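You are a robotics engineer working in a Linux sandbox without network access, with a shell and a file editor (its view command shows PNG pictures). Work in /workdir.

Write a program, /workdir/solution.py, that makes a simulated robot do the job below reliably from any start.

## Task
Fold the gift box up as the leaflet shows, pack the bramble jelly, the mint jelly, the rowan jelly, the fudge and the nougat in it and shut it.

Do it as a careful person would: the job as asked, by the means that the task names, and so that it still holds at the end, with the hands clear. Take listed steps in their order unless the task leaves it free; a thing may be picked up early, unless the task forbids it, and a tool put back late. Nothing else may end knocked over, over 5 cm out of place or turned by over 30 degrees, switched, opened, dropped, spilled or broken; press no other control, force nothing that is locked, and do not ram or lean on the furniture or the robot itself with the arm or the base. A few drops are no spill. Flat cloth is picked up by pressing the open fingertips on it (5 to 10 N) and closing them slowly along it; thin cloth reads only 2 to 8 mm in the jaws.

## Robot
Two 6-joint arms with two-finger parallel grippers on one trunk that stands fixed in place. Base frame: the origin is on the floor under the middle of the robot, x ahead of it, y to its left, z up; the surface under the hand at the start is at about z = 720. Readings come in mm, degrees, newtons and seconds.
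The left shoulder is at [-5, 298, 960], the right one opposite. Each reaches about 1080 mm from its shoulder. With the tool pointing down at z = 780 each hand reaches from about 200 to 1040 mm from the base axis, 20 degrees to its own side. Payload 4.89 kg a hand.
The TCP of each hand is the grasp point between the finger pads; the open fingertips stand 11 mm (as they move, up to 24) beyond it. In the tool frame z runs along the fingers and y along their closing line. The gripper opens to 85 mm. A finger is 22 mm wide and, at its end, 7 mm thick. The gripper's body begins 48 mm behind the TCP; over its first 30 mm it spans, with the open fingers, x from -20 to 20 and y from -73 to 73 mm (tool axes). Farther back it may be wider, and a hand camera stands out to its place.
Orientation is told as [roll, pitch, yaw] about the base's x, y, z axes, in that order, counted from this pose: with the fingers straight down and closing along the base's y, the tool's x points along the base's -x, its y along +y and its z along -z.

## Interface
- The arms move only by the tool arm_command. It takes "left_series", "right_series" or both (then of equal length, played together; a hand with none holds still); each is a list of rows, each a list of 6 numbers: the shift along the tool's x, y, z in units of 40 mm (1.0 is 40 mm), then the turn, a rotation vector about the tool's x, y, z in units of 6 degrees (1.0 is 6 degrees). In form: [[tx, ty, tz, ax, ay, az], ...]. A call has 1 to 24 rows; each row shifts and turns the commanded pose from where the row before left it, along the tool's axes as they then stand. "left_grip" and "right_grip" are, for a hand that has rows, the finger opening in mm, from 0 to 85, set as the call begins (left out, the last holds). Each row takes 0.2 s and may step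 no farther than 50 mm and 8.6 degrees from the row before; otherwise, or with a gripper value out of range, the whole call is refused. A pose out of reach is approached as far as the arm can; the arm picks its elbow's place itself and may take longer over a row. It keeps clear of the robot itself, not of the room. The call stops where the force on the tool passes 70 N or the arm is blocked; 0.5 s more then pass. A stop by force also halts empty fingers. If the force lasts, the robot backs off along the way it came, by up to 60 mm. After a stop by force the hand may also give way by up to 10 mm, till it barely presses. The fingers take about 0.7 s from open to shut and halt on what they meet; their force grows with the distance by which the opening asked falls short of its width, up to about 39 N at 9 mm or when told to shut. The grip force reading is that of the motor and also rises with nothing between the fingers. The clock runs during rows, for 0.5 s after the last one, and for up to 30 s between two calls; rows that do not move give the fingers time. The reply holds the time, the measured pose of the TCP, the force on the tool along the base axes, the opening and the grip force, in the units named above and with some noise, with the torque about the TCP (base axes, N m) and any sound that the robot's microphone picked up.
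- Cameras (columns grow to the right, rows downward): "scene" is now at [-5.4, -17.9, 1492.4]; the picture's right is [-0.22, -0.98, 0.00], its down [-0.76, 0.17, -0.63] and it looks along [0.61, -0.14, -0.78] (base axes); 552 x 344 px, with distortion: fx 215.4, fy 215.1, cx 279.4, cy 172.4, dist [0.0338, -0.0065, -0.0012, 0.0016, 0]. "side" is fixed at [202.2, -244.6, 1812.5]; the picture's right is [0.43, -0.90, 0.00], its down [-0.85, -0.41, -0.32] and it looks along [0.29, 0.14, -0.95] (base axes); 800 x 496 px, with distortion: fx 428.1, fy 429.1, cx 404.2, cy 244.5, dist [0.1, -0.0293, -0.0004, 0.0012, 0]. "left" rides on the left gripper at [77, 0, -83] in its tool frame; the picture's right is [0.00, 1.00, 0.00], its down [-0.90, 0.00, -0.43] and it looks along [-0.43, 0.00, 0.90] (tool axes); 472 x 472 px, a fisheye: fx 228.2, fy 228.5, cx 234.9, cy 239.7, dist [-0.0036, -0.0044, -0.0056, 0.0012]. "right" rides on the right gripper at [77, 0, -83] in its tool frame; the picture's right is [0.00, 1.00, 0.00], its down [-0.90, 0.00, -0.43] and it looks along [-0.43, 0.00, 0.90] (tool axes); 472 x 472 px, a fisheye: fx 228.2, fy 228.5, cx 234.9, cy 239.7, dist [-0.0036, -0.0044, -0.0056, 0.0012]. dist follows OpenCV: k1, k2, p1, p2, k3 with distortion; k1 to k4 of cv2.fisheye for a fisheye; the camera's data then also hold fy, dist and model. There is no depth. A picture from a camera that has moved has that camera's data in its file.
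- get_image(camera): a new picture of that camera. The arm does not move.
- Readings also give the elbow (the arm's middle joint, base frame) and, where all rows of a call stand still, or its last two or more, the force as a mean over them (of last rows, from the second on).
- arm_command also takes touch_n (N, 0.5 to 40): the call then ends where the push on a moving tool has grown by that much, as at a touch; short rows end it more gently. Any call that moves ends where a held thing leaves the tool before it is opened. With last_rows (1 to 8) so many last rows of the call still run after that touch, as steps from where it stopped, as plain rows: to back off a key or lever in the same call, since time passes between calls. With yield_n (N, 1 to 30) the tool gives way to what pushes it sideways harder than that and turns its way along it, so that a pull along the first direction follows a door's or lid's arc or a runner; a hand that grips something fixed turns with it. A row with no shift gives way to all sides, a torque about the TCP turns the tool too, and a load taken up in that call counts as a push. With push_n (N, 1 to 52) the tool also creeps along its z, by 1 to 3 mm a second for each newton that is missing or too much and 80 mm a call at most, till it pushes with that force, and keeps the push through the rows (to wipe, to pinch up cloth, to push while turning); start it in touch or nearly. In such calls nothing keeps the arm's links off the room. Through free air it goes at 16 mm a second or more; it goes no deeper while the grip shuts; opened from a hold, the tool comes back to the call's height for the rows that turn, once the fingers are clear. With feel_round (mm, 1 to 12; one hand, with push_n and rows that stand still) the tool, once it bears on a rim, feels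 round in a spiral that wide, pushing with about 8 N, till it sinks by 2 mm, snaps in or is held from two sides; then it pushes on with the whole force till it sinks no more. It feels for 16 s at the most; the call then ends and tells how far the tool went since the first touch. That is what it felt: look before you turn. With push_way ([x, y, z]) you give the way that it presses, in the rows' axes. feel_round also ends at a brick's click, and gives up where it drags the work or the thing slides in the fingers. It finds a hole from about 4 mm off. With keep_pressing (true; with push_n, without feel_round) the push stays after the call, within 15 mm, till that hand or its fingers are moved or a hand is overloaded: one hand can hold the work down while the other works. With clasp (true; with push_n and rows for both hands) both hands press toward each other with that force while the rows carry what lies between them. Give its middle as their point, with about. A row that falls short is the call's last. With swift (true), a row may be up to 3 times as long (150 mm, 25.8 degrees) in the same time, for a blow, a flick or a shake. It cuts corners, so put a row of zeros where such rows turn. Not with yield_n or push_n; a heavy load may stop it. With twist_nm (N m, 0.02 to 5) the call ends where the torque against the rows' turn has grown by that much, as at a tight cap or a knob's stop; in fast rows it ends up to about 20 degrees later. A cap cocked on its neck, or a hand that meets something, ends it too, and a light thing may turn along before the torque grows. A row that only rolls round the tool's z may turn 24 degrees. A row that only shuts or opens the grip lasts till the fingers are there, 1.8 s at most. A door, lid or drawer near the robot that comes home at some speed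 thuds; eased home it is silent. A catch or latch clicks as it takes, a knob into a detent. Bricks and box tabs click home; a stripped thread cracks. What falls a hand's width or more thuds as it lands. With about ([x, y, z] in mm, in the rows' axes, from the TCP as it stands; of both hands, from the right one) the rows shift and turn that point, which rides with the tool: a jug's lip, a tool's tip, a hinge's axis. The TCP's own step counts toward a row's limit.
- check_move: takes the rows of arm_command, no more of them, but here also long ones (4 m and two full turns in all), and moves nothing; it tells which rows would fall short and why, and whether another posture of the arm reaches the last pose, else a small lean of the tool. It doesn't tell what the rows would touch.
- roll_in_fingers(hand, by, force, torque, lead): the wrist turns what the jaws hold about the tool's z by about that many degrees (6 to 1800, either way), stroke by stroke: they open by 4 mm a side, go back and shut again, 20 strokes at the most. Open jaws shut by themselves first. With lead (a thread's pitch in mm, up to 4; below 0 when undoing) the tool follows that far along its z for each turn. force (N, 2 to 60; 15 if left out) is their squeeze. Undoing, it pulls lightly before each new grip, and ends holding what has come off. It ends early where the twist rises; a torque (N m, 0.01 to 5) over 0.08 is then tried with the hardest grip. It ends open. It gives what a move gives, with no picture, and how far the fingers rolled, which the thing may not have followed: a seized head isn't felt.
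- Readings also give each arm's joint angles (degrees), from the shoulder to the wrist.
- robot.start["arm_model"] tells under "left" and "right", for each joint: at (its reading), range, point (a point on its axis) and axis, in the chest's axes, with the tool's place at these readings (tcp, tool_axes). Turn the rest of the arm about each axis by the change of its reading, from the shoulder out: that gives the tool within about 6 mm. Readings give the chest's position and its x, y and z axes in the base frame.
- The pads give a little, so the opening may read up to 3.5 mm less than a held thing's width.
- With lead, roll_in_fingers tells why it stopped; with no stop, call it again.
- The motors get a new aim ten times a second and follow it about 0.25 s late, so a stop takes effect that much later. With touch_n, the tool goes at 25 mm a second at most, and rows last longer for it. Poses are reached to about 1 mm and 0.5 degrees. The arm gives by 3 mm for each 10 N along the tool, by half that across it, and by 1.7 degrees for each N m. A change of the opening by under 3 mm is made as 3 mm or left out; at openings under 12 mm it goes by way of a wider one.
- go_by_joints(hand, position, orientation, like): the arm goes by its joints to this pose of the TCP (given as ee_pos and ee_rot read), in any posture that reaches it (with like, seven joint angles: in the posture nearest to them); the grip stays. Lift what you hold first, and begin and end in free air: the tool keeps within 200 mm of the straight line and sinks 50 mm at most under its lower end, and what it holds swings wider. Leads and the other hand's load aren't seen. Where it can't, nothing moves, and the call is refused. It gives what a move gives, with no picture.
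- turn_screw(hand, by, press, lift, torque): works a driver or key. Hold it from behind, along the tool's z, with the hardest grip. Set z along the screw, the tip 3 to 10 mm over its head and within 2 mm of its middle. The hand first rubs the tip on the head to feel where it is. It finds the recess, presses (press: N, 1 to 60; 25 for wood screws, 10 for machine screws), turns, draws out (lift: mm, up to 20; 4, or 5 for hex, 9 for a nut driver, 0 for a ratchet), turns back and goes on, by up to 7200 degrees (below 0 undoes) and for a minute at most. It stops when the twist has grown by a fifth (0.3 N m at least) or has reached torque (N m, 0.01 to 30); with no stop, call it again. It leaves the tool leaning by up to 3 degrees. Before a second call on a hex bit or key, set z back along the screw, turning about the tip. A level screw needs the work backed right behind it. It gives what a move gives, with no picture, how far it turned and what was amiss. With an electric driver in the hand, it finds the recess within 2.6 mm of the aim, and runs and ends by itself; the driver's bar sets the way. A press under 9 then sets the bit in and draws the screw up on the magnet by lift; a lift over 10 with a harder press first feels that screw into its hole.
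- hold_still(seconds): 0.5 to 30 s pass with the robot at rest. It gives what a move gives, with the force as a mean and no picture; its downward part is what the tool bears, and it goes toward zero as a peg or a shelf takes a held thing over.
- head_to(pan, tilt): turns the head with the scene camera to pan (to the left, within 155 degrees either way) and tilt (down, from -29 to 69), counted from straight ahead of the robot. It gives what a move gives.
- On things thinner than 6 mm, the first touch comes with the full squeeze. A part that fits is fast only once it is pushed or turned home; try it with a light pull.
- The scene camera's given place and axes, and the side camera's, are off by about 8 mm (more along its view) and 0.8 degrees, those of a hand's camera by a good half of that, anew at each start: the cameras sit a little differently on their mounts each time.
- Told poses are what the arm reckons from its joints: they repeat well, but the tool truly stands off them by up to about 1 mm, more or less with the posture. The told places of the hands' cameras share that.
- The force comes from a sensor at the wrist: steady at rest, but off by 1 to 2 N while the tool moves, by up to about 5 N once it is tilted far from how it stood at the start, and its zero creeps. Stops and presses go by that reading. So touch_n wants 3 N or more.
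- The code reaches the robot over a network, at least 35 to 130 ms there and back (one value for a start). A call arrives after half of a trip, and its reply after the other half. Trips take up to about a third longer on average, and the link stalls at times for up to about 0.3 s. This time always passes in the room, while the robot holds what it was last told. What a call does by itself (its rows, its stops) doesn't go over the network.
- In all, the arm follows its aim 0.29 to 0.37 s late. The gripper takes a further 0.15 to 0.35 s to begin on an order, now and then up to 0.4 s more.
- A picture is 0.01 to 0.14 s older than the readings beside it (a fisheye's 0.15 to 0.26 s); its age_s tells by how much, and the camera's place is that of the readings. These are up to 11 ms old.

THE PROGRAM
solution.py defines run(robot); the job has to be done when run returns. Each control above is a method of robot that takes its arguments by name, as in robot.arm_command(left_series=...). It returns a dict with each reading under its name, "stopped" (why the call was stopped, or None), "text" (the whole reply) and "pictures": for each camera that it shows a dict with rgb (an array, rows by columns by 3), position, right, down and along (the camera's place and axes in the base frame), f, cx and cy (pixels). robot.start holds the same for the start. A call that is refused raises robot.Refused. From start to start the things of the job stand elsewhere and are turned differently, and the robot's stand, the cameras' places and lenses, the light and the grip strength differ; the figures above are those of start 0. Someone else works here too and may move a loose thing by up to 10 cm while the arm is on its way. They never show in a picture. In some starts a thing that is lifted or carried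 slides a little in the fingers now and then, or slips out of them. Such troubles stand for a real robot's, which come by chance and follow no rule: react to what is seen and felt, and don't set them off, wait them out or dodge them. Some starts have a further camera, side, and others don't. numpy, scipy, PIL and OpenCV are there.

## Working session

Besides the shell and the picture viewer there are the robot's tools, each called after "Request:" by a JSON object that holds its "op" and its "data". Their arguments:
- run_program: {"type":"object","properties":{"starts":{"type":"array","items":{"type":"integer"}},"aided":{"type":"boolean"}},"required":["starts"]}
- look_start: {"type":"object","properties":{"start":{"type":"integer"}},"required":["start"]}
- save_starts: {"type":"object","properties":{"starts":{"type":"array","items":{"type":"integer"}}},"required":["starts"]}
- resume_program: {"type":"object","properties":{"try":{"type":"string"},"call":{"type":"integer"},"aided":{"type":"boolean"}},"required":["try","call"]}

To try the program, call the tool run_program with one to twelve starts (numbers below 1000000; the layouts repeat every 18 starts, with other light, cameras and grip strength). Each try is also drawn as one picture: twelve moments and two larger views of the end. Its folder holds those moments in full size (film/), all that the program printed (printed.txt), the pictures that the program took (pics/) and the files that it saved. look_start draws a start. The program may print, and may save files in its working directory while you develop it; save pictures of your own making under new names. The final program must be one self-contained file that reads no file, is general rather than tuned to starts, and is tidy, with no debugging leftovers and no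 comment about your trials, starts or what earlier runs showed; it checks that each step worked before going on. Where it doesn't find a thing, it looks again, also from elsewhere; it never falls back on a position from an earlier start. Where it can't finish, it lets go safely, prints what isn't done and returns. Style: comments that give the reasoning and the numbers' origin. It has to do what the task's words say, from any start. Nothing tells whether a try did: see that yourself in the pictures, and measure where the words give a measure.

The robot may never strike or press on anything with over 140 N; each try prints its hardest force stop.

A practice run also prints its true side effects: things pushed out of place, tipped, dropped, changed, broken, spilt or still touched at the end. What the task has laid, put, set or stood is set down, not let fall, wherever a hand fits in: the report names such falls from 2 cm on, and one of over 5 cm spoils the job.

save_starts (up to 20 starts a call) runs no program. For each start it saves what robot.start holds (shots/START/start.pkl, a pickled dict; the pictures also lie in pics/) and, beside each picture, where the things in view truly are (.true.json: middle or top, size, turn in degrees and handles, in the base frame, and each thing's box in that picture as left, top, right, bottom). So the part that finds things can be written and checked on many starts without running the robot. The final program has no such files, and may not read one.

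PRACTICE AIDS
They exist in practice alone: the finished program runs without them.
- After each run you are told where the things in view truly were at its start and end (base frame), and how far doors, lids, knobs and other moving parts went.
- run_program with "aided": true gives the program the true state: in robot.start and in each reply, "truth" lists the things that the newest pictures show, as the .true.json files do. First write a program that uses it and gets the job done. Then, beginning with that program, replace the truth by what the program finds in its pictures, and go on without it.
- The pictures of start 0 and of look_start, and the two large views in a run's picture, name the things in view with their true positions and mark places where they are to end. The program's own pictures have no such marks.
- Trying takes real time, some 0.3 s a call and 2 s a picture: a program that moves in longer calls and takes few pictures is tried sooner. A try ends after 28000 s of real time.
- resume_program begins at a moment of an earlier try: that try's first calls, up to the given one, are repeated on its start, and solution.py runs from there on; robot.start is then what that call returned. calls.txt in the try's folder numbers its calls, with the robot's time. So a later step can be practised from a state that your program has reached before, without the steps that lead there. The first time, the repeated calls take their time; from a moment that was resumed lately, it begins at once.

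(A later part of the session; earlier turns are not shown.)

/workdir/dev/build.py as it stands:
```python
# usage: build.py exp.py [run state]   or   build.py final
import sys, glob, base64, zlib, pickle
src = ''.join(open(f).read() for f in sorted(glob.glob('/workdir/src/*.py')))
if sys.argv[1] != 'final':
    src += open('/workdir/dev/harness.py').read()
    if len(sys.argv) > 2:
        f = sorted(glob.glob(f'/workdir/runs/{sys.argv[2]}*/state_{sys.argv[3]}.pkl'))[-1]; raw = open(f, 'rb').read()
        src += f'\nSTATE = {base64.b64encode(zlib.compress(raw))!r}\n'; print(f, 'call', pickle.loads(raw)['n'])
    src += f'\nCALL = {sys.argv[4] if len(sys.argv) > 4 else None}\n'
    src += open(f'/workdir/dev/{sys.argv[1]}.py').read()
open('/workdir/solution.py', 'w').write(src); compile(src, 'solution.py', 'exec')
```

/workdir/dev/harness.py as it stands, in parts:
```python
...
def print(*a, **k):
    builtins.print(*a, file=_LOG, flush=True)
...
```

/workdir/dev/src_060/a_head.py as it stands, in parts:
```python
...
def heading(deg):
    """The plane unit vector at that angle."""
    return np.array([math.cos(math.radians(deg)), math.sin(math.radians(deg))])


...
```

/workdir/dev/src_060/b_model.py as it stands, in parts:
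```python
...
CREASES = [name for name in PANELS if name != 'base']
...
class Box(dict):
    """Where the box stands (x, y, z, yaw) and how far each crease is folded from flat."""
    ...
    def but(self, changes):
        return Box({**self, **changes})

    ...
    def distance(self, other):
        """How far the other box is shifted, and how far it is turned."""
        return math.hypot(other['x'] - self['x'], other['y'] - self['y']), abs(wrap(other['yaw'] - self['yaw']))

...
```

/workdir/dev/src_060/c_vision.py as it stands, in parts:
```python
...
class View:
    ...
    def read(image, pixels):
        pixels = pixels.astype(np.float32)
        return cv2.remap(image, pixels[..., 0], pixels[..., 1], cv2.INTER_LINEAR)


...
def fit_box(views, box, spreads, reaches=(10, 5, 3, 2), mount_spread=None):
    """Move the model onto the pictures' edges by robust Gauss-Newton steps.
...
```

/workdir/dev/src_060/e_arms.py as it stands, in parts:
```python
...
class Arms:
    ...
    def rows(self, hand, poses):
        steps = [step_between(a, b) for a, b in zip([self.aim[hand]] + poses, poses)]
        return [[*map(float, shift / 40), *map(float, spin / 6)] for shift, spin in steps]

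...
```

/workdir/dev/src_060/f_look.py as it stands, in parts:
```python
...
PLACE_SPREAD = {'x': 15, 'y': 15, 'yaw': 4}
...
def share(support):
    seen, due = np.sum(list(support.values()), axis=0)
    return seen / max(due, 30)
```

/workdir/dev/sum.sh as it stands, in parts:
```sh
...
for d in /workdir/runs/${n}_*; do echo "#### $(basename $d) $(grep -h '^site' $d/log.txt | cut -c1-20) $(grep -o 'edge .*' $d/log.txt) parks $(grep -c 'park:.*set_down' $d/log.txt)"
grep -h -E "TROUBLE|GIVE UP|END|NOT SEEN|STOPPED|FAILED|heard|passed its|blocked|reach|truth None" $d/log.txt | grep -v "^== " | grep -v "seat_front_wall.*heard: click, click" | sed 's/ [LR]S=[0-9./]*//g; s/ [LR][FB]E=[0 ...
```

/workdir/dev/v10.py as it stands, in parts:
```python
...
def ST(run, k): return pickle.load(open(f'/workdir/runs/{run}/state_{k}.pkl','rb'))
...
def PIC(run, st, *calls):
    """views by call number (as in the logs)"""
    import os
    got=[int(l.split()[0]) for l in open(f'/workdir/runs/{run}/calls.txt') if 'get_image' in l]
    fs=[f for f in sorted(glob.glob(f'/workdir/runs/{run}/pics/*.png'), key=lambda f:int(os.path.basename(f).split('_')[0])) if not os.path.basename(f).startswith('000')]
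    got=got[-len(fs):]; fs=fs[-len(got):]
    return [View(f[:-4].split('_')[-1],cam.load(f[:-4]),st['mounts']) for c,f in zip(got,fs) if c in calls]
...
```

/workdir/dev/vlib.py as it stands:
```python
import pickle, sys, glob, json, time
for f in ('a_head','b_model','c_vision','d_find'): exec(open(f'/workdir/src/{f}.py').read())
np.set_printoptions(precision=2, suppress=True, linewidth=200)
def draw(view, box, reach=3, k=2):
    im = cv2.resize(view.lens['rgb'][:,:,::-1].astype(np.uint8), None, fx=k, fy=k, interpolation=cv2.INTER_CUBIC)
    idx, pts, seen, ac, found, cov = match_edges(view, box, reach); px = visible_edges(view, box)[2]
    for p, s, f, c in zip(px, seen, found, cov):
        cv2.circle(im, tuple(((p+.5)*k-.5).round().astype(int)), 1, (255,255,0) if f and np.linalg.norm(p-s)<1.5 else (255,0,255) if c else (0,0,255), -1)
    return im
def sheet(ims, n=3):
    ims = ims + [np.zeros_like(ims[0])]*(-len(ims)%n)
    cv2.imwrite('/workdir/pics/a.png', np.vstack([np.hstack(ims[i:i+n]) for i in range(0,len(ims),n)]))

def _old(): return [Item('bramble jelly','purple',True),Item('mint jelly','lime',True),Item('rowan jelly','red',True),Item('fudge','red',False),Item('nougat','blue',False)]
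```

Request:
{"op": "resume_program", "data": {"try": "056_start21", "call": 456, "aided": true}}

```text
start 21: the program ran to its end; ended at 1486 s after 368 calls; force stops 0; side effects: none; picture: runs/060_start21/film.png
truly, at the start (base frame, mm): gift box middle [715.0, -112.0, 721.0], turned 4.0 degrees; bramble jelly middle [668.0, -356.0, 741.0], turned -120.0 degrees; gift box inside top [715.0, -110.0, 723.0], turned 4.0 degrees; mint jelly middle [856.0, -330.0, 741.0], turned -174.0 degrees; rowan jelly middle [767.0, -396.0, 741.0], turned 10.0 degrees; fudge middle [610.0, 391.0, 732.0], turned -85.0 degrees; nougat middle [587.0, 277.0, 732.0], turned 139.0 degrees; gift box left front ear middle [602.0, -233.0, 721.0], turned to -0.0 degrees (shut 90.0, open 0.0); gift box left lid wing middle [588.0, 102.0, 721.0], turned to 0.0 degrees (shut 90.0, open 0.0); gift box left back ear middle [586.0, -9.0, 721.0], turned to 0.0 degrees (shut 90.0, open 0.0); gift box lid middle [700.0, 107.0, 721.0], turned to 0.0 degrees (shut 90.0, open 0.0); gift box inner wall middle [728.0, -281.0, 721.0], turned to -0.0 degrees (shut 90.0, open 0.0); gift box lid flap middle [692.0, 209.0, 721.0], turned to 0.0 degrees (shut 90.0, open 0.0); gift box wall top middle [726.0, -253.0, 721.0], turned to -0.0 degrees (shut 90.0, open 0.0); gift box front wall middle [724.0, -224.0, 721.0], turned to -0.0 degrees (shut 90.0, open 0.0); gift box left side middle [594.0, -121.0, 721.0], turned to 0.0 degrees (shut 90.0, open 0.0)
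truly, at the end (base frame, mm): gift box middle [709.0, -120.0, 721.0], turned 1.0 degrees; gift box inside top [709.0, -119.0, 723.0], turned 1.0 degrees; fudge middle [678.0, -150.0, 735.0], turned -89.0 degrees; gift box wall top middle [710.0, -204.0, 772.0], turned to 93.7 degrees (shut 90.0, open 0.0); gift box left lid wing middle [617.0, -118.0, 753.0], turned to 91.2 degrees (shut 90.0, open 0.0); gift box left side middle [612.0, -122.0, 747.0], turned to 89.7 degrees (shut 90.0, open 0.0); gift box lid flap middle [710.0, -195.0, 753.0], turned to 87.6 degrees (shut 90.0, open 0.0); gift box front wall middle [710.0, -207.0, 747.0], turned to 89.5 degrees (shut 90.0, open 0.0); gift box back wall middle [707.0, -33.0, 747.0], turned to 87.5 degrees (shut 90.0, open 0.0); gift box inner wall middle [710.0, -200.0, 747.0], turned to 85.5 degrees (shut 90.0, open 0.0); gift box lid middle [708.0, -113.0, 773.0], turned to 92.0 degrees (shut 90.0, open 0.0); gift box left back ear middle [639.0, -38.0, 747.0], turned to 89.4 degrees (shut 90.0, open 0.0); gift box right side middle [805.0, -118.0, 747.0], turned to 89.7 degrees (shut 90.0, open 0.0); leaflet middle [1042.0, 32.0, 853.0], turned -76.0 degrees
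truly, parts that move: gift box left front ear turns from 90 (shut) to 0 (open) degrees: -0 at the start, -0 to 90 on the way, 90 at the end; gift box left lid wing turns from 90 (shut) to 0 (open) degrees: 0 at the start, 0 to 91.3 on the way, 91.2 at the end; gift box left back ear turns from 90 (shut) to 0 (open) degrees: 0 at the start, 0 to 89.4 on the way, 89.4 at the end; gift box lid turns from 90 (shut) to 0 (open) degrees: 0 at the start, -1.8 to 92 on the way, 92 at the end; gift box inner wall turns from 90 (shut) to 0 (open) degrees: -0 at the start, -0 to 85.5 on the way, 85.5 at the end; gift box lid flap turns from 90 (shut) to 0 (open) degrees: 0 at the start, 0 to 104.5 on the way, 87.6 at the end; gift box wall top turns from 90 (shut) to 0 (open) degrees: -0 at the start, -0 to 94.4 on the way, 93.7 at the end; gift box front wall turns from 90 (shut) to 0 (open) degrees: -0 at the start, -0 to 90.5 on the way, 89.5 at the end
```

```bash
cd /workdir; grep -v -E "hold\[|set_down.*TOUCH" runs/060*/log.txt | sed 's/ [LR]S=[0-9./]*//g; s/ [LR][FB]E=[0-9./]*//g; s/:[0-9]\{3,4\}//g; s/ box .*(err[^)]*)//' | cut -c1-150 | head -70
```

```text
== 12 pack the nougat: call 456 t=0
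[461] t=877 _pack>slide_blank 0.55 FL=79/80
[466] t=880 _pack>slide_blank 0.55 FL=79/80
[477] t=897 _pack>slide_blank 0.66 FL=79/80
[481] t=901 _pack>slide_blank 0.69 FL=79/79
[485] t=904 _pack>slide_blank 0.75 FL=79/79
   SHIFTED
[498] t=920 _pack>pin>hold 0.59 FL=80/79
   BENT
   TT[505]  LW=91.3 RW=67.3 FL=79.4 lF[ 0.5  0.  -0.4] rF[ 1.1 -0.2 27.4]
[510] t=940 _pack 0.65 RW=91/67 FL=79/79
[530] t=972 side>take>pick>clear_fingers>examine 0.59 RW=90/67 FL=80/79
   fallen[530] >fit_item>find_fallen nou q=0.73 at [580.  302.8 732.1] top [ 0. -0.  1.] x [ 0.8 -0.7 -0. ] | truth [579.0, 303.0, 732.0] 0
   spot[533] nou at [579. 304.] err [0. 1.] 0 z732.0
   spot[549] nou at [596. 352.] err [0. 0.] 0 z732.0
[554] t=1015 _pack>pack>make_room>slide_blank 0.47 RW=90/67 FL=79/79
[559] t=1018 _pack>pack>make_room>slide_blank 0.45 RW=90/67 FL=79/79
[568] t=1033 _pack>pack>make_room>slide_blank 0.61 FL=80/79
[572] t=1037 _pack>pack>make_room>slide_blank 0.70 FL=80/79
   spot[577] nou at [596. 352.] err [0. 0.] 0 z732.0
[587] t=1062 _pack>pack 0.54 FL=80
   spot[596] nou at [ 741. -147.] err [1. 0.] -1 z735.0
   spot[601] fud at [ 679. -148.] err [2. 0.] 0 z735.0
   spot[617] fud at [ 878. -342.] err [1. 2.] 0 z732.0
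   spot[622] min at [711. -79.] err [3. 1.] z744.0
   spot[638] min at [ 594. -380.] err [1. 1.] z741.0
   UNPACKED
== 13 check the contents: call 638 t=1153
[643] t=1159 check_contents 0.73 RW=66/67 FL=79/79
   spot[648] nou at [ 741. -147.] err [ 1. -1.] -1 z735.0
   spot[664] nou at [ 742. -438.] err [2. 1.] 0 z732.0
   spot[669] min at [ 593. -380.] err [0. 1.] z741.0
[679] t=1224 check_contents>_pack>pack 0.67 RW=67 FL=78
   spot[688] min at [712. -81.] err [2. 1.] z744.0
   spot[693] fud at [ 879. -342.] err [2. 2.] 0 z732.0
[703] t=1262 check_contents>_pack>pack 0.69 RW=66 FL=78
   spot[712] fud at [ 680. -148.] err [2. 0.] -2 z735.0
[717] t=1284 check_contents>wings_and_flap>prepare 0.75 RW=66/67 FL=79/79
[724] t=1298 check_contents>wings_and_flap>pin>hold 0.56 RW=68/67 FL=79/79
   [730] check_contents>wings_and_flap>fold_panel stopped in row 9 (left hand): the held thing left the tool
[736] t=1327 check_contents>wings_and_flap>fold_panel 0.71 FL=80/79
[741] t=1333 check_contents>wings_and_flap>verify 0.69 FL=79/79
[746] t=1338 check_contents 0.72 FL=79/79
   spot[751] nou at [ 742. -438.] err [2. 1.] 0 z732.0
[761] t=1365 check_contents>_pack>pack 0.69 FL=79
   spot[770] nou at [ 745. -147.] err [1. 0.] -1 z735.0
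[775] t=1387 check_contents 0.72 FL=79/79
== 14 shut the lid: call 775 t=1387
[780] t=1394 shut_lid>find_lid 0.73 FL=79/79
[788] t=1406 shut_lid>stand_lid_up>hold 0.70 FL=80
[800] t=1433 shut_lid>stand_lid_up>follow_lid 0.42 BW=80 LID=26/9 FL=80/80
   [811] shut_lid stopped in row 10 (left hand): the held thing left the tool
[820] t=1477 shut_lid>follow_lid 0.61 BW=86/88 LID=92/92
   TT[824] END FW=89.5 WT=93.7 IW=85.5 BW=87.5 LID=92.0 LW=91.2 RW=94.5 FL=87.6 lF[ 0.9  0.1 -1.8] rF[-0.6 -1.6  1.7]
```

```bash
cd /workdir && cp -r src dev/src_060; python3 - <<'E'
import re,glob,collections
import numpy as np
d=collections.defaultdict(list)
for f in glob.glob('runs/056_*/log.txt')+glob.glob('runs/050_*/log.txt'):
    for l in open(f):
        m=re.match(r'\[\d+\] t=\d+ (\S+) (0\.\d+|FAILED)',l)
        if m:
            k=re.sub(r':\d+','',m.group(1))[-34:]
            d[k].append(0 if m.group(2)=='FAILED' else float(m.group(2)))
for k,v in sorted(d.items(),key=lambda kv:min(kv[1]))[:14]: print(k,len(v),np.sort(v)[:5],np.median(v))
E
grep -h "stand_lid_up.*follow_lid" runs/056_*/log.txt | grep -o "follow_lid.*" | sed 's/ box.*err[^)]*)//' | cut -c1-100; python3 dev/build.py final; awk 'length>120{print FILENAME": "FNR": "length}' src/*.py; python3 -m pyflakes solution.py 2>&1 | head
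```

```text
wings_and_flap>fold_panel 56 [0.4  0.44 0.46 0.46 0.51] 0.66
pack 88 [0.44 0.46 0.46 0.47 0.48] 0.61
shut_lid>stand_lid_up>follow_lid 16 [0.45 0.55 0.56 0.57 0.57] 0.62
front_wall>roll_front_wall 18 [0.46 0.46 0.48 0.48 0.5 ] 0.55
wings_and_flap>pin>hold 21 [0.46 0.51 0.52 0.53 0.54] 0.57
back_wall>follow_lid 18 [0.48 0.52 0.53 0.54 0.55] 0.565
ears>fold_ear 72 [0.52 0.57 0.58 0.58 0.59] 0.68
shut_lid>stand_lid_up>hold 16 [0.55 0.58 0.62 0.63 0.65] 0.67
shut_lid>follow_lid 16 [0.55 0.57 0.57 0.58 0.58] 0.59
make_room>slide_blank 109 [0.56 0.58 0.58 0.61 0.61] 0.75
sides>pin>hold 18 [0.57 0.66 0.67 0.74 0.75] 0.78
pack>locate>examine 1 [0.57] 0.57
check_contents 16 [0.58 0.58 0.62 0.63 0.63] 0.69
sides>fold_panel 36 [0.6  0.62 0.68 0.69 0.7 ] 0.755
follow_lid:968 0.57 BW=89 LID=11/9 FL=78/80
follow_lid:968 0.72 BW=91 LID=10/9 FL=77/79
follow_lid:968 0.56 BW=90 LID=10/9 FL=77/80
follow_lid:968 0.62 BW=89 LID=11/9 FL=78/79
follow_lid:968 0.45 BW=89 LID=13/10 FL=80/80
follow_lid:968 0.60 BW=91 LID=9/9 FL=78/79
follow_lid:968 0.62 BW=89 LID=12/9 FL=79/79
follow_lid:968 0.55 BW=88 LID=12/9 FL=79/80
follow_lid:968 0.66 BW=89 LID=11/9 FL=79/81
follow_lid:968 0.57 BW=90 LID=10/9 FL=77/78
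src/f_look.py: 104: 123
src/g_move.py: 177: 124
src/h_fold.py: 238: 121
python3.13: No module named pyflakes
```

```bash
cd /workdir && cat > dev/v13.py <<'E'
# share of right and wrong fits on logged views
exec(open('/workdir/dev/v10.py').read())
from multiprocessing import Pool
def one(job):
    run,k,call,sh=job; st=ST(run,k); vs=PIC(run,st,call-1,call); b0=Box(st['box']); r=np.random.default_rng(call); wrong=[]
    spreads={**PLACE_SPREAD, **{n:3 for n in CREASES if b0[n]}}
    def fit(b):
        b,_=fit_box(vs,b,PLACE_SPREAD,(10,5)); b,s=fit_box(vs,b,spreads,(4,3,2)); return b,share(s)
    good,s0=fit(b0)
    for i in range(10):
        d=r.uniform(15,90)*heading(r.uniform(0,360))
        b,s=fit(b0.but({'x':b0['x']+d[0],'y':b0['y']+d[1],'yaw':b0['yaw']+r.normal()*6}))
        e=b.distance(good)
        if e[0]>6 or e[1]>3: wrong.append((round(s,2),round(e[0])))
    return f'{run} {call} logged {sh} now {s0:.2f} wrong {sorted(wrong)[::-1][:3]}'
jobs=[]
for f in sorted(glob.glob('/workdir/runs/056_*/log.txt')):
    k=None; rows=[]
    for l in open(f):
        m=re.match(r'== (\d+)',l)
        if m: k=int(m.group(1))
        m=re.match(r'\[(\d+)\] t=\d+ pack:\d+ (0\.\d+)',l)
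        if m: rows.append((f.split('/')[-2],k,int(m.group(1)),float(m.group(2))))
    rows.sort(key=lambda r:r[3]); jobs+=[rows[0],rows[-1]]
with Pool(2) as p: print('\n'.join(p.map(one,jobs)))
E
time python3 dev/v13.py
```

```text
056_start18 559 logged 0.57 now 0.55 wrong [(np.float64(0.36), 15), (np.float64(0.25), 5), (np.float64(0.22), 67)]
056_start18 583 logged 0.69 now 0.69 wrong [(np.float64(0.41), 13), (np.float64(0.26), 33), (np.float64(0.21), 64)]
056_start19 516 logged 0.57 now 0.57 wrong [(np.float64(0.24), 12), (np.float64(0.22), 28), (np.float64(0.22), 26)]
056_start19 444 logged 0.66 now 0.66 wrong [(np.float64(0.2), 44), (np.float64(0.18), 44), (np.float64(0.13), 42)]
056_start21 447 logged 0.52 now 0.52 wrong [(np.float64(0.24), 32), (np.float64(0.17), 52), (np.float64(0.08), 67)]
056_start21 375 logged 0.65 now 0.65 wrong [(np.float64(0.37), 29), (np.float64(0.23), 47), (np.float64(0.17), 31)]
056_start23 491 logged 0.53 now 0.53 wrong [(np.float64(0.26), 9), (np.float64(0.12), 93), (np.float64(0.12), 72)]
056_start23 515 logged 0.75 now 0.75 wrong [(np.float64(0.35), 25), (np.float64(0.12), 90), (np.float64(0.12), 69)]
056_start25 445 logged 0.46 now 0.46 wrong [(np.float64(0.12), 62), (np.float64(0.09), 48), (np.float64(0.09), 28)]
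056_start25 397 logged 0.64 now 0.64 wrong [(np.float64(0.32), 27), (np.float64(0.2), 37), (np.float64(0.2), 19)]
056_start26 463 logged 0.5 now 0.50 wrong [(np.float64(0.26), 15), (np.float64(0.23), 19), (np.float64(0.17), 25)]
056_start26 391 logged 0.7 now 0.70 wrong [(np.float64(0.38), 24), (np.float64(0.12), 70), (np.float64(0.11), 33)]
056_start28 441 logged 0.61 now 0.61 wrong [(np.float64(0.17), 76), (np.float64(0.17), 42), (np.float64(0.16), 36)]
056_start28 393 logged 0.7 now 0.70 wrong [(np.float64(0.38), 20), (np.float64(0.33), 14), (np.float64(0.25), 44)]
056_start29 393 logged 0.58 now 0.58 wrong [(np.float64(0.19), 48), (np.float64(0.18), 80), (np.float64(0.11), 52)]
056_start29 475 logged 0.65 now 0.65 wrong [(np.float64(0.23), 24), (np.float64(0.23), 21), (np.float64(0.14), 88)]
056_start30 485 logged 0.61 now 0.61 wrong [(np.float64(0.2), 21), (np.float64(0.16), 47), (np.float64(0.04), 75)]
056_start30 461 logged 0.67 now 0.67 wrong [(np.float64(0.32), 22), (np.float64(0.24), 16), (np.float64(0.16), 79)]
056_start35 406 logged 0.62 now 0.62 wrong [(np.float64(0.28), 21), (np.float64(0.26), 12), (np.float64(0.2), 27)]
056_start35 430 logged 0.73 now 0.73 wrong [(np.float64(0.29), 23), (np.float64(0.28), 17), (np.float64(0.23), 18)]
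real	0m19.312s
user	0m34.726s
sys	0m0.227s
```

```bash
cd /workdir && wc -l src/*.py && cat src/a_head.py src/b_model.py
```

```text
   70 src/a_head.py
  132 src/b_model.py
  157 src/c_vision.py
  311 src/d_find.py
  144 src/e_arms.py
  164 src/f_look.py
  376 src/g_move.py
  443 src/h_fold.py
   37 src/i_run.py
 1834 total
"""Fold the mailer-type gift box, pack three jars and two cartons in it, and shut it.

Lengths are in mm, angles in degrees, forces in N. A pose is a 4 x 4 matrix in the base frame.
The box's own frame lies on the table under the middle of its base, with y toward the lid.
"""
import math
import re
from contextlib import suppress
from functools import partial
from itertools import product

import cv2
import numpy as np
from scipy import ndimage
from scipy.spatial.transform import Rotation

HANDS = ('left', 'right')
X, Y, Z = np.eye(3)
DOWN = np.diag([-1., 1., -1.])   # the tool's axes at roll, pitch and yaw zero


class Trouble(Exception):
    """A step can't be finished; the text says which."""


# ---------------------------------------------------------------- geometry

def unit(v):
    v = np.asarray(v, float)
    return v / np.linalg.norm(v)


def heading(deg):
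    """The plane unit vector at that angle."""
    return np.array([math.cos(math.radians(deg)), math.sin(math.radians(deg))])


def wrap(deg, period=360):
    return (deg + period / 2) % period - period / 2


def turn(axis, deg):
    return cv2.Rodrigues(unit(axis) * math.radians(deg))[0]


def pose(point=(0, 0, 0), axes=np.eye(3)):
    result = np.eye(4)
    result[:3, :3], result[:3, 3] = axes, point
    return result


def shifted(start, by):
    return pose(start[:3, 3] + by, start[:3, :3])


def carry(frame, points):
    """Points given in a frame, told in that frame's parent."""
    return np.asarray(points, float) @ frame[:3, :3].T + frame[:3, 3]


def step_between(a, b):
    """Shift and rotation vector (degrees) from pose a to pose b, along a's axes."""
    back = a[:3, :3].T
    return back @ (b[:3, 3] - a[:3, 3]), Rotation.from_matrix(back @ b[:3, :3]).as_rotvec(degrees=True)


def blend(a, b, share):
    shift, spin = step_between(a, b)
    return a @ pose(shift * share, Rotation.from_rotvec(spin * share, degrees=True).as_matrix())


# ---------------------------------------------------------------- the blank

# The blank's cut, measured on hand-camera pictures rectified onto the table.
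CARD = 3.0                                   # thickness; the creases turn about its mid-plane
SIDE_X, SIDE_HEIGHT, EAR_Y = 96.6, 50.7, 83.3
FRONT_Y, WALL_HEIGHT, TOP_WIDTH, INNER_HEIGHT = -86.5, 50.9, 7.0, 47.4
BACK_Y, LID_Y, FLAP_Y, FLAP_HEIGHT = 86.7, 137.6, 300.8, 41.8
WING_X, WING_HEIGHT = 91.6, 42.9
TOP_Y = FRONT_Y - WALL_HEIGHT
INNER_Y = TOP_Y - TOP_WIDTH


class Panel:
    """A flat piece of the blank. Its outline starts and ends on the crease that carries it."""

    def __init__(self, parent, crease, outward, outline, creased=()):
        self.parent = parent
        self.crease = np.array([*crease, CARD / 2])
        self.outward = np.array([*outward, 0.])
        self.outline = np.array(outline, float)
        self.cut = [i not in creased and i != len(outline) - 1 for i in range(len(outline))]


def cut_blank():
    def across(*half):
        return list(half) + [(-x, y) for x, y in reversed(half)]

    panels = {
        'base': Panel(None, (0, 0), (0, 1), across((SIDE_X, FRONT_Y), (SIDE_X, BACK_Y)), (0, 1, 2)),
        'front wall': Panel('base', (0, FRONT_Y), (0, -1), across((SIDE_X, FRONT_Y), (SIDE_X, TOP_Y)), (1,)),
        'wall top': Panel('front wall', (0, TOP_Y), (0, -1), across((93.3, TOP_Y), (93.3, INNER_Y)), (1,)),
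        'inner wall': Panel('wall top', (0, INNER_Y), (0, -1), across(
            (93.3, INNER_Y), (90.8, -191.8), (69, -191.8), (68, -194.7), (37, -194.7), (36, -191.8))),
        'back wall': Panel('base', (0, BACK_Y), (0, 1), across((SIDE_X, BACK_Y), (SIDE_X, LID_Y)), (1,)),
        'lid': Panel('back wall', (0, LID_Y), (0, 1), across((WING_X, LID_Y), (WING_X, FLAP_Y)), (0, 1, 2)),
        'flap': Panel('lid', (0, FLAP_Y), (0, 1), across((86.8, FLAP_Y), (75.2, FLAP_Y + FLAP_HEIGHT)))}
    for name, sx in (('left', -1), ('right', 1)):
        rim = SIDE_X + SIDE_HEIGHT
        panels[f'{name} side'] = Panel('base', (sx * SIDE_X, 0), (sx, 0), [
            (sx * x, y) for x, y in ((SIDE_X, -EAR_Y), (rim, -EAR_Y), (rim, EAR_Y), (SIDE_X, EAR_Y))], (0, 2))
        for end, sy in (('front', -1), ('back', 1)):
            panels[f'{name} {end} ear'] = Panel(f'{name} side', (0, sy * EAR_Y), (0, sy), [
                (sx * x, sy * y) for x, y in ((100, EAR_Y), (100, 141.5), (135, 141.5), (145.4, 121), (145.4, EAR_Y))])
        panels[f'{name} wing'] = Panel('lid', (sx * WING_X, 0), (sx, 0), [
            (sx * x, y) for x, y in ((WING_X, 143), (104, 148), (117, 160.5), (126.5, 175), (134.5, 190.5),
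                                     (134.5, 276.6), (WING_X, 293.6))])
    return panels


def edge_samples(panels, spacing=6):
    """Points along all outlines: their panel, place, outward normal, and whether the edge is a cut."""
    rows = []
    for index, panel in enumerate(panels.values()):
        ends = np.roll(panel.outline, -1, axis=0)
        sense = np.sign(np.sum(panel.outline[:, 0] * ends[:, 1] - panel.outline[:, 1] * ends[:, 0]))
        for a, b, cut in zip(panel.outline, ends, panel.cut):
            count = int(np.linalg.norm(b - a) / spacing) - 1
            along = unit(b - a)
            for i in range(count):
                rows.append((index, *(a + (b - a) * (i + 1) / (count + 1)), along[1] * sense, -along[0] * sense, cut))
    rows = np.array(rows)
    return rows[:, 0].astype(int), rows[:, 1:3], rows[:, 3:5], rows[:, 5] > 0


PANELS = cut_blank()
CREASES = [name for name in PANELS if name != 'base']
EDGE_PANEL, EDGE_POINT, EDGE_NORMAL, EDGE_CUT = edge_samples(PANELS)


def in_polygon(points, polygon):
    x, y = points[:, :1], points[:, 1:]
    a, b = polygon, np.roll(polygon, -1, axis=0)
    spans = (a[:, 1] > y) != (b[:, 1] > y)
    crossing = a[:, 0] + (y - a[:, 1]) * (b[:, 0] - a[:, 0]) / (b[:, 1] - a[:, 1] + 1e-9)
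    return np.sum(spans & (x < crossing), axis=1) % 2 == 1


class Box(dict):
    """Where the box stands (x, y, z, yaw) and how far each crease is folded from flat."""

    def __init__(self, *values, **more):
        super().__init__(dict.fromkeys(CREASES, 0.))
        self.update(*values, **more)

    def but(self, changes):
        return Box({**self, **changes})

    def frame(self):
        return pose((self['x'], self['y'], self['z']), turn(Z, self['yaw']))

    def mirror(self):
        """1 if the box's own x leads away from the robot, else -1."""
        return 1 if heading(self['yaw'])[0] > 0 else -1

    def working_frame(self):
        """The box's own frame, mirrored if need be so that x leads away from the robot."""
        return self.frame() @ np.diag([self.mirror(), 1., 1., 1.])

    def hands(self):
        """The hand at the front wall's end and the hand at the lid's end."""
        return ('right', 'left')[::self.mirror()]

    def toward(self, other, share):
        return self.but({key: self[key] + share * (wrap(other[key] - self[key]) if key == 'yaw' else
                                                   other[key] - self[key]) for key in ('x', 'y', 'yaw')})

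    def distance(self, other):
        """How far the other box is shifted, and how far it is turned."""
        return math.hypot(other['x'] - self['x'], other['y'] - self['y']), abs(wrap(other['yaw'] - self['yaw']))

    def frames(self):
        """For each panel, the pose that takes it from the flat blank to its present place."""
        frames = {'base': self.frame()}
        for name in CREASES:
            panel = PANELS[name]
            fold = turn((panel.outward[1], -panel.outward[0], 0), self[name])
            frames[name] = frames[panel.parent] @ pose(panel.crease - fold @ panel.crease, fold)
        return np.array(list(frames.values()))

    def first_hit(self, eye, points, skip):
        """At which share of the way from eye to each point the card is first met, own panel aside."""
        nearest = np.full(len(points), np.inf)
        for index, (frame, panel) in enumerate(zip(self.frames(), PANELS.values())):
            back = np.linalg.inv(frame)
            start = carry(back, eye)
            rays = carry(back, points) - start
            share = (CARD / 2 - start[2]) / (rays[:, 2] + 1e-9)
            hit = (share > 0) & (skip != index) & in_polygon(start[:2] + rays[:, :2] * share[:, None], panel.outline)
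            nearest = np.where(hit, np.minimum(nearest, share), nearest)
        return nearest
```

```bash
cd /workdir && cat src/f_look.py
```

```text
# ---------------------------------------------------------------- keeping track of the scene

PLACE_SPREAD = {'x': 15, 'y': 15, 'yaw': 4}
MOUNT_SPREAD = (5, 5, 5, 0.6, 0.6, 0.6)   # the stated error of a hand camera's mount


class Scene:
    """What the hand cameras have shown: the box, the items and the table."""

    def __init__(self, arms):
        self.arms = arms
        self.mounts = {hand: np.zeros(6) for hand in HANDS}
        self.items = things_to_pack()
        self.box = self.table = self.calibration = None

    def level(self):
        """The table's height: as stated at first, then by sight, then by touch."""
        return self.box['z'] if self.box else 720

    def floor(self, place):
        """The height that a thing would stand on there."""
        if not self.box:
            return self.level()
        x, y, _ = carry(np.linalg.inv(self.box.frame()), (*place, 0))
        return self.level() + CARD * (abs(x) < SIDE_X and FRONT_Y < y < FLAP_Y)

    def look(self, *hands):
        self.arms.wait(0.5)   # pictures are up to 0.26 s old, and the arm lags by 0.37 s
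        return [View(hand, self.arms.robot.get_image(camera=hand)['pictures'][hand], self.mounts)
                for hand in hands or HANDS]

    def look_from(self, x, y, apart, height, yaw=0, tilt=0):
        """Both hands look from mirrored poses to either side of (x, y)."""
        self.arms.move({hand: [pose((x, y + sign * apart, self.level() + height),
                                    turn(Y, tilt) @ turn(Z, sign * yaw) @ DOWN)]
                        for hand, sign in SIGN.items()}, dict.fromkeys(HANDS, 85))
        return self.look()

    def look_around(self):
        """Pairs of views from high over the table; the first two pairs together show all of it."""
        self.arms.lift_both(self.level() + 150)
        for where in ((620, 0, 420, 300, 0, -20), (640, 0, 150, 300, 0, -15), (740, 0, 380, 330), (560, 0, 250, 330)):
            yield self.look_from(*where)

    def survey(self):
        """Find the blank, the items and the table, and calibrate both cameras on the blank's outline."""
        views = []
        for pair in self.look_around():
            views += pair
            if len(views) >= 4:
                self.box = search_box(views[-4:], Box(x=700, y=0, z=self.level(), yaw=0), range(-180, 180, 3))
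                if len(self.spot(views, self.items)) == len(self.items) and self.box:
                    break
        if not self.box:
            raise Trouble('the blank is not in sight')
        # Turning and tilting the hands tells a shifted camera from a shifted blank.
        x, y = np.clip(carry(self.box.frame(), (0, 75, 0))[:2], (550, -60), (720, 60))
        near = []
        for dx, *where in ((-90, 150, 180, 0, -25), (0, 130, 160, -85, 0), (40, 130, 140, 0, 15),
                           (-20, 170, 160, 75, 0), (-30, 170, 210, 0, 0)):
            near += self.look_from(x + dx, y, *where)
        self.box = self.calibrate(near, self.box, 5)
        self.spot(views + near[-2:], self.items)
        self.table = Table(views + near, self.box, self.found())

    def calibrate(self, views, box, z_spread):
        box, support = fit_box(views, box, {**PLACE_SPREAD, 'z': z_spread}, (12, 8, 4, 3, 2, 2), MOUNT_SPREAD)
        if share(support) < 0.5:
            raise Trouble('the blank does not keep to its outline')
        self.calibration = views, Box(box)
        return box

    def set_level(self, z):
        """A touch gives the table's height better than sight, and that improves the calibration."""
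        views, box = self.calibration
        self.calibrate(views, box.but({'z': z}), 0.2)
        self.box['z'], self.calibration = z, None

    def found(self):
        return [item for item in self.items if item.frame is not None]

    def spot(self, views, items, slack=0):
        """Return those of the items that these views show upright, and note moves of over slack."""
        seen = []
        for item in items:
            match = find_item(item, views, self.level() + CARD / 2)
            if match and (not self.table or match[0][0] > self.table.edge):
                place, yaw = match
                if item.frame is None or np.linalg.norm(place - item.place) >= slack:
                    item.stand(place, yaw, self.floor(place))
                seen.append(item)
        return seen

    def stands(self, item):
        return item.upright() and item.frame[2, 3] - item.size[2] / 2 < self.floor(item.place) + 8

    def seek(self, item):
        """Find an item roughly, anywhere on the table."""
        views = []
        for pair in self.look_around():
            views += pair
            if item in self.spot(pair, self.items, 8) or item.lost and len(views) >= 4 and self.fit_item(item, views, 0.1):
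                return
        raise Trouble(f'the {item.name} is not in sight')

    def others(self, item):
        return [other for other in self.found() if other is not item]

    def fit_item(self, item, views, least):
        score, frame = find_fallen(item, views, self.table, self.box, self.others(item))
        if score > least:
            item.frame = frame
        return score > least

    def examine(self, hand, item):
        """Find out exactly how an item lies, from four sides as far as reach and furniture allow."""
        views, table = [], self.table
        for yaw, side in ((0, (-40, 0)), (-70, (-10, 30)), (0, (120, 0)), (70, (-10, -30))):
            spot = item.place + side
            while spot[0] > table.edge and (stretch(hand, spot) > REACH - 20 or table.clearance(spot) < 110):
                spot -= (10, 0)
            self.arms.go(hand, pose((*spot, self.level() + 140), turn(Z, yaw) @ DOWN), grip=85)
            views += self.look(hand)
        if BLANK.distance(self.box, item.place) < 20:
            with suppress(Trouble):   # these views needn't show enough of the box
                self.follow(views)
        self.spot(views, self.others(item), 4)
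        if not self.fit_item(item, views, 0.2):
            raise Trouble(f'the {item.name} is no longer where it was')
        item.lost = False

    def follow(self, views, expected=None):
        """Bring the box up to date. Creases given an expected angle are searched for; the rest barely move."""
        expected = expected or {}
        start = self.box.but(expected)
        spreads = {**PLACE_SPREAD, **{name: 3 for name in CREASES if start[name]}, **dict.fromkeys(expected, 6)}
        for lost in (False, True):
            box = lost and search_box(views, start, start['yaw'] + np.arange(-45, 46, 3)) or start
            box, _ = fit_box(views, box, PLACE_SPREAD, (10, 5))
            for name in expected:
                box = scan_crease(views, box, name, range(0, 125, 4))
            box, support = fit_box(views, box, spreads, (4, 3, 2))
            if share(support) > 0.4:
                self.box = box
                return support
        raise Trouble('the box does not look as it should')

    def follow_lid(self, views):
        """The same, when the lid may stand at any angle. Returns its angle from flat; 180 is shut."""
        fits = []
        for wall in range(0, 91, 10):
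            # The silhouette tells little more than the sum of the two angles; the edges then tell them apart.
            box = match_silhouette(views, self.box, [{'back wall': wall, 'lid': lid} for lid in range(0, 93, 3)])
            fits.append(fit_box(views, box, {**PLACE_SPREAD, 'back wall': 5, 'lid': 5}, (8, 4, 2)))
        self.box, _ = max(fits, key=lambda fit: sum(2 * seen - due for seen, due in fit[1].values()))
        self.follow(views)
        return self.box['back wall'] + self.box['lid']


def share(support):
    seen, due = np.sum(list(support.values()), axis=0)
    return seen / max(due, 30)
```

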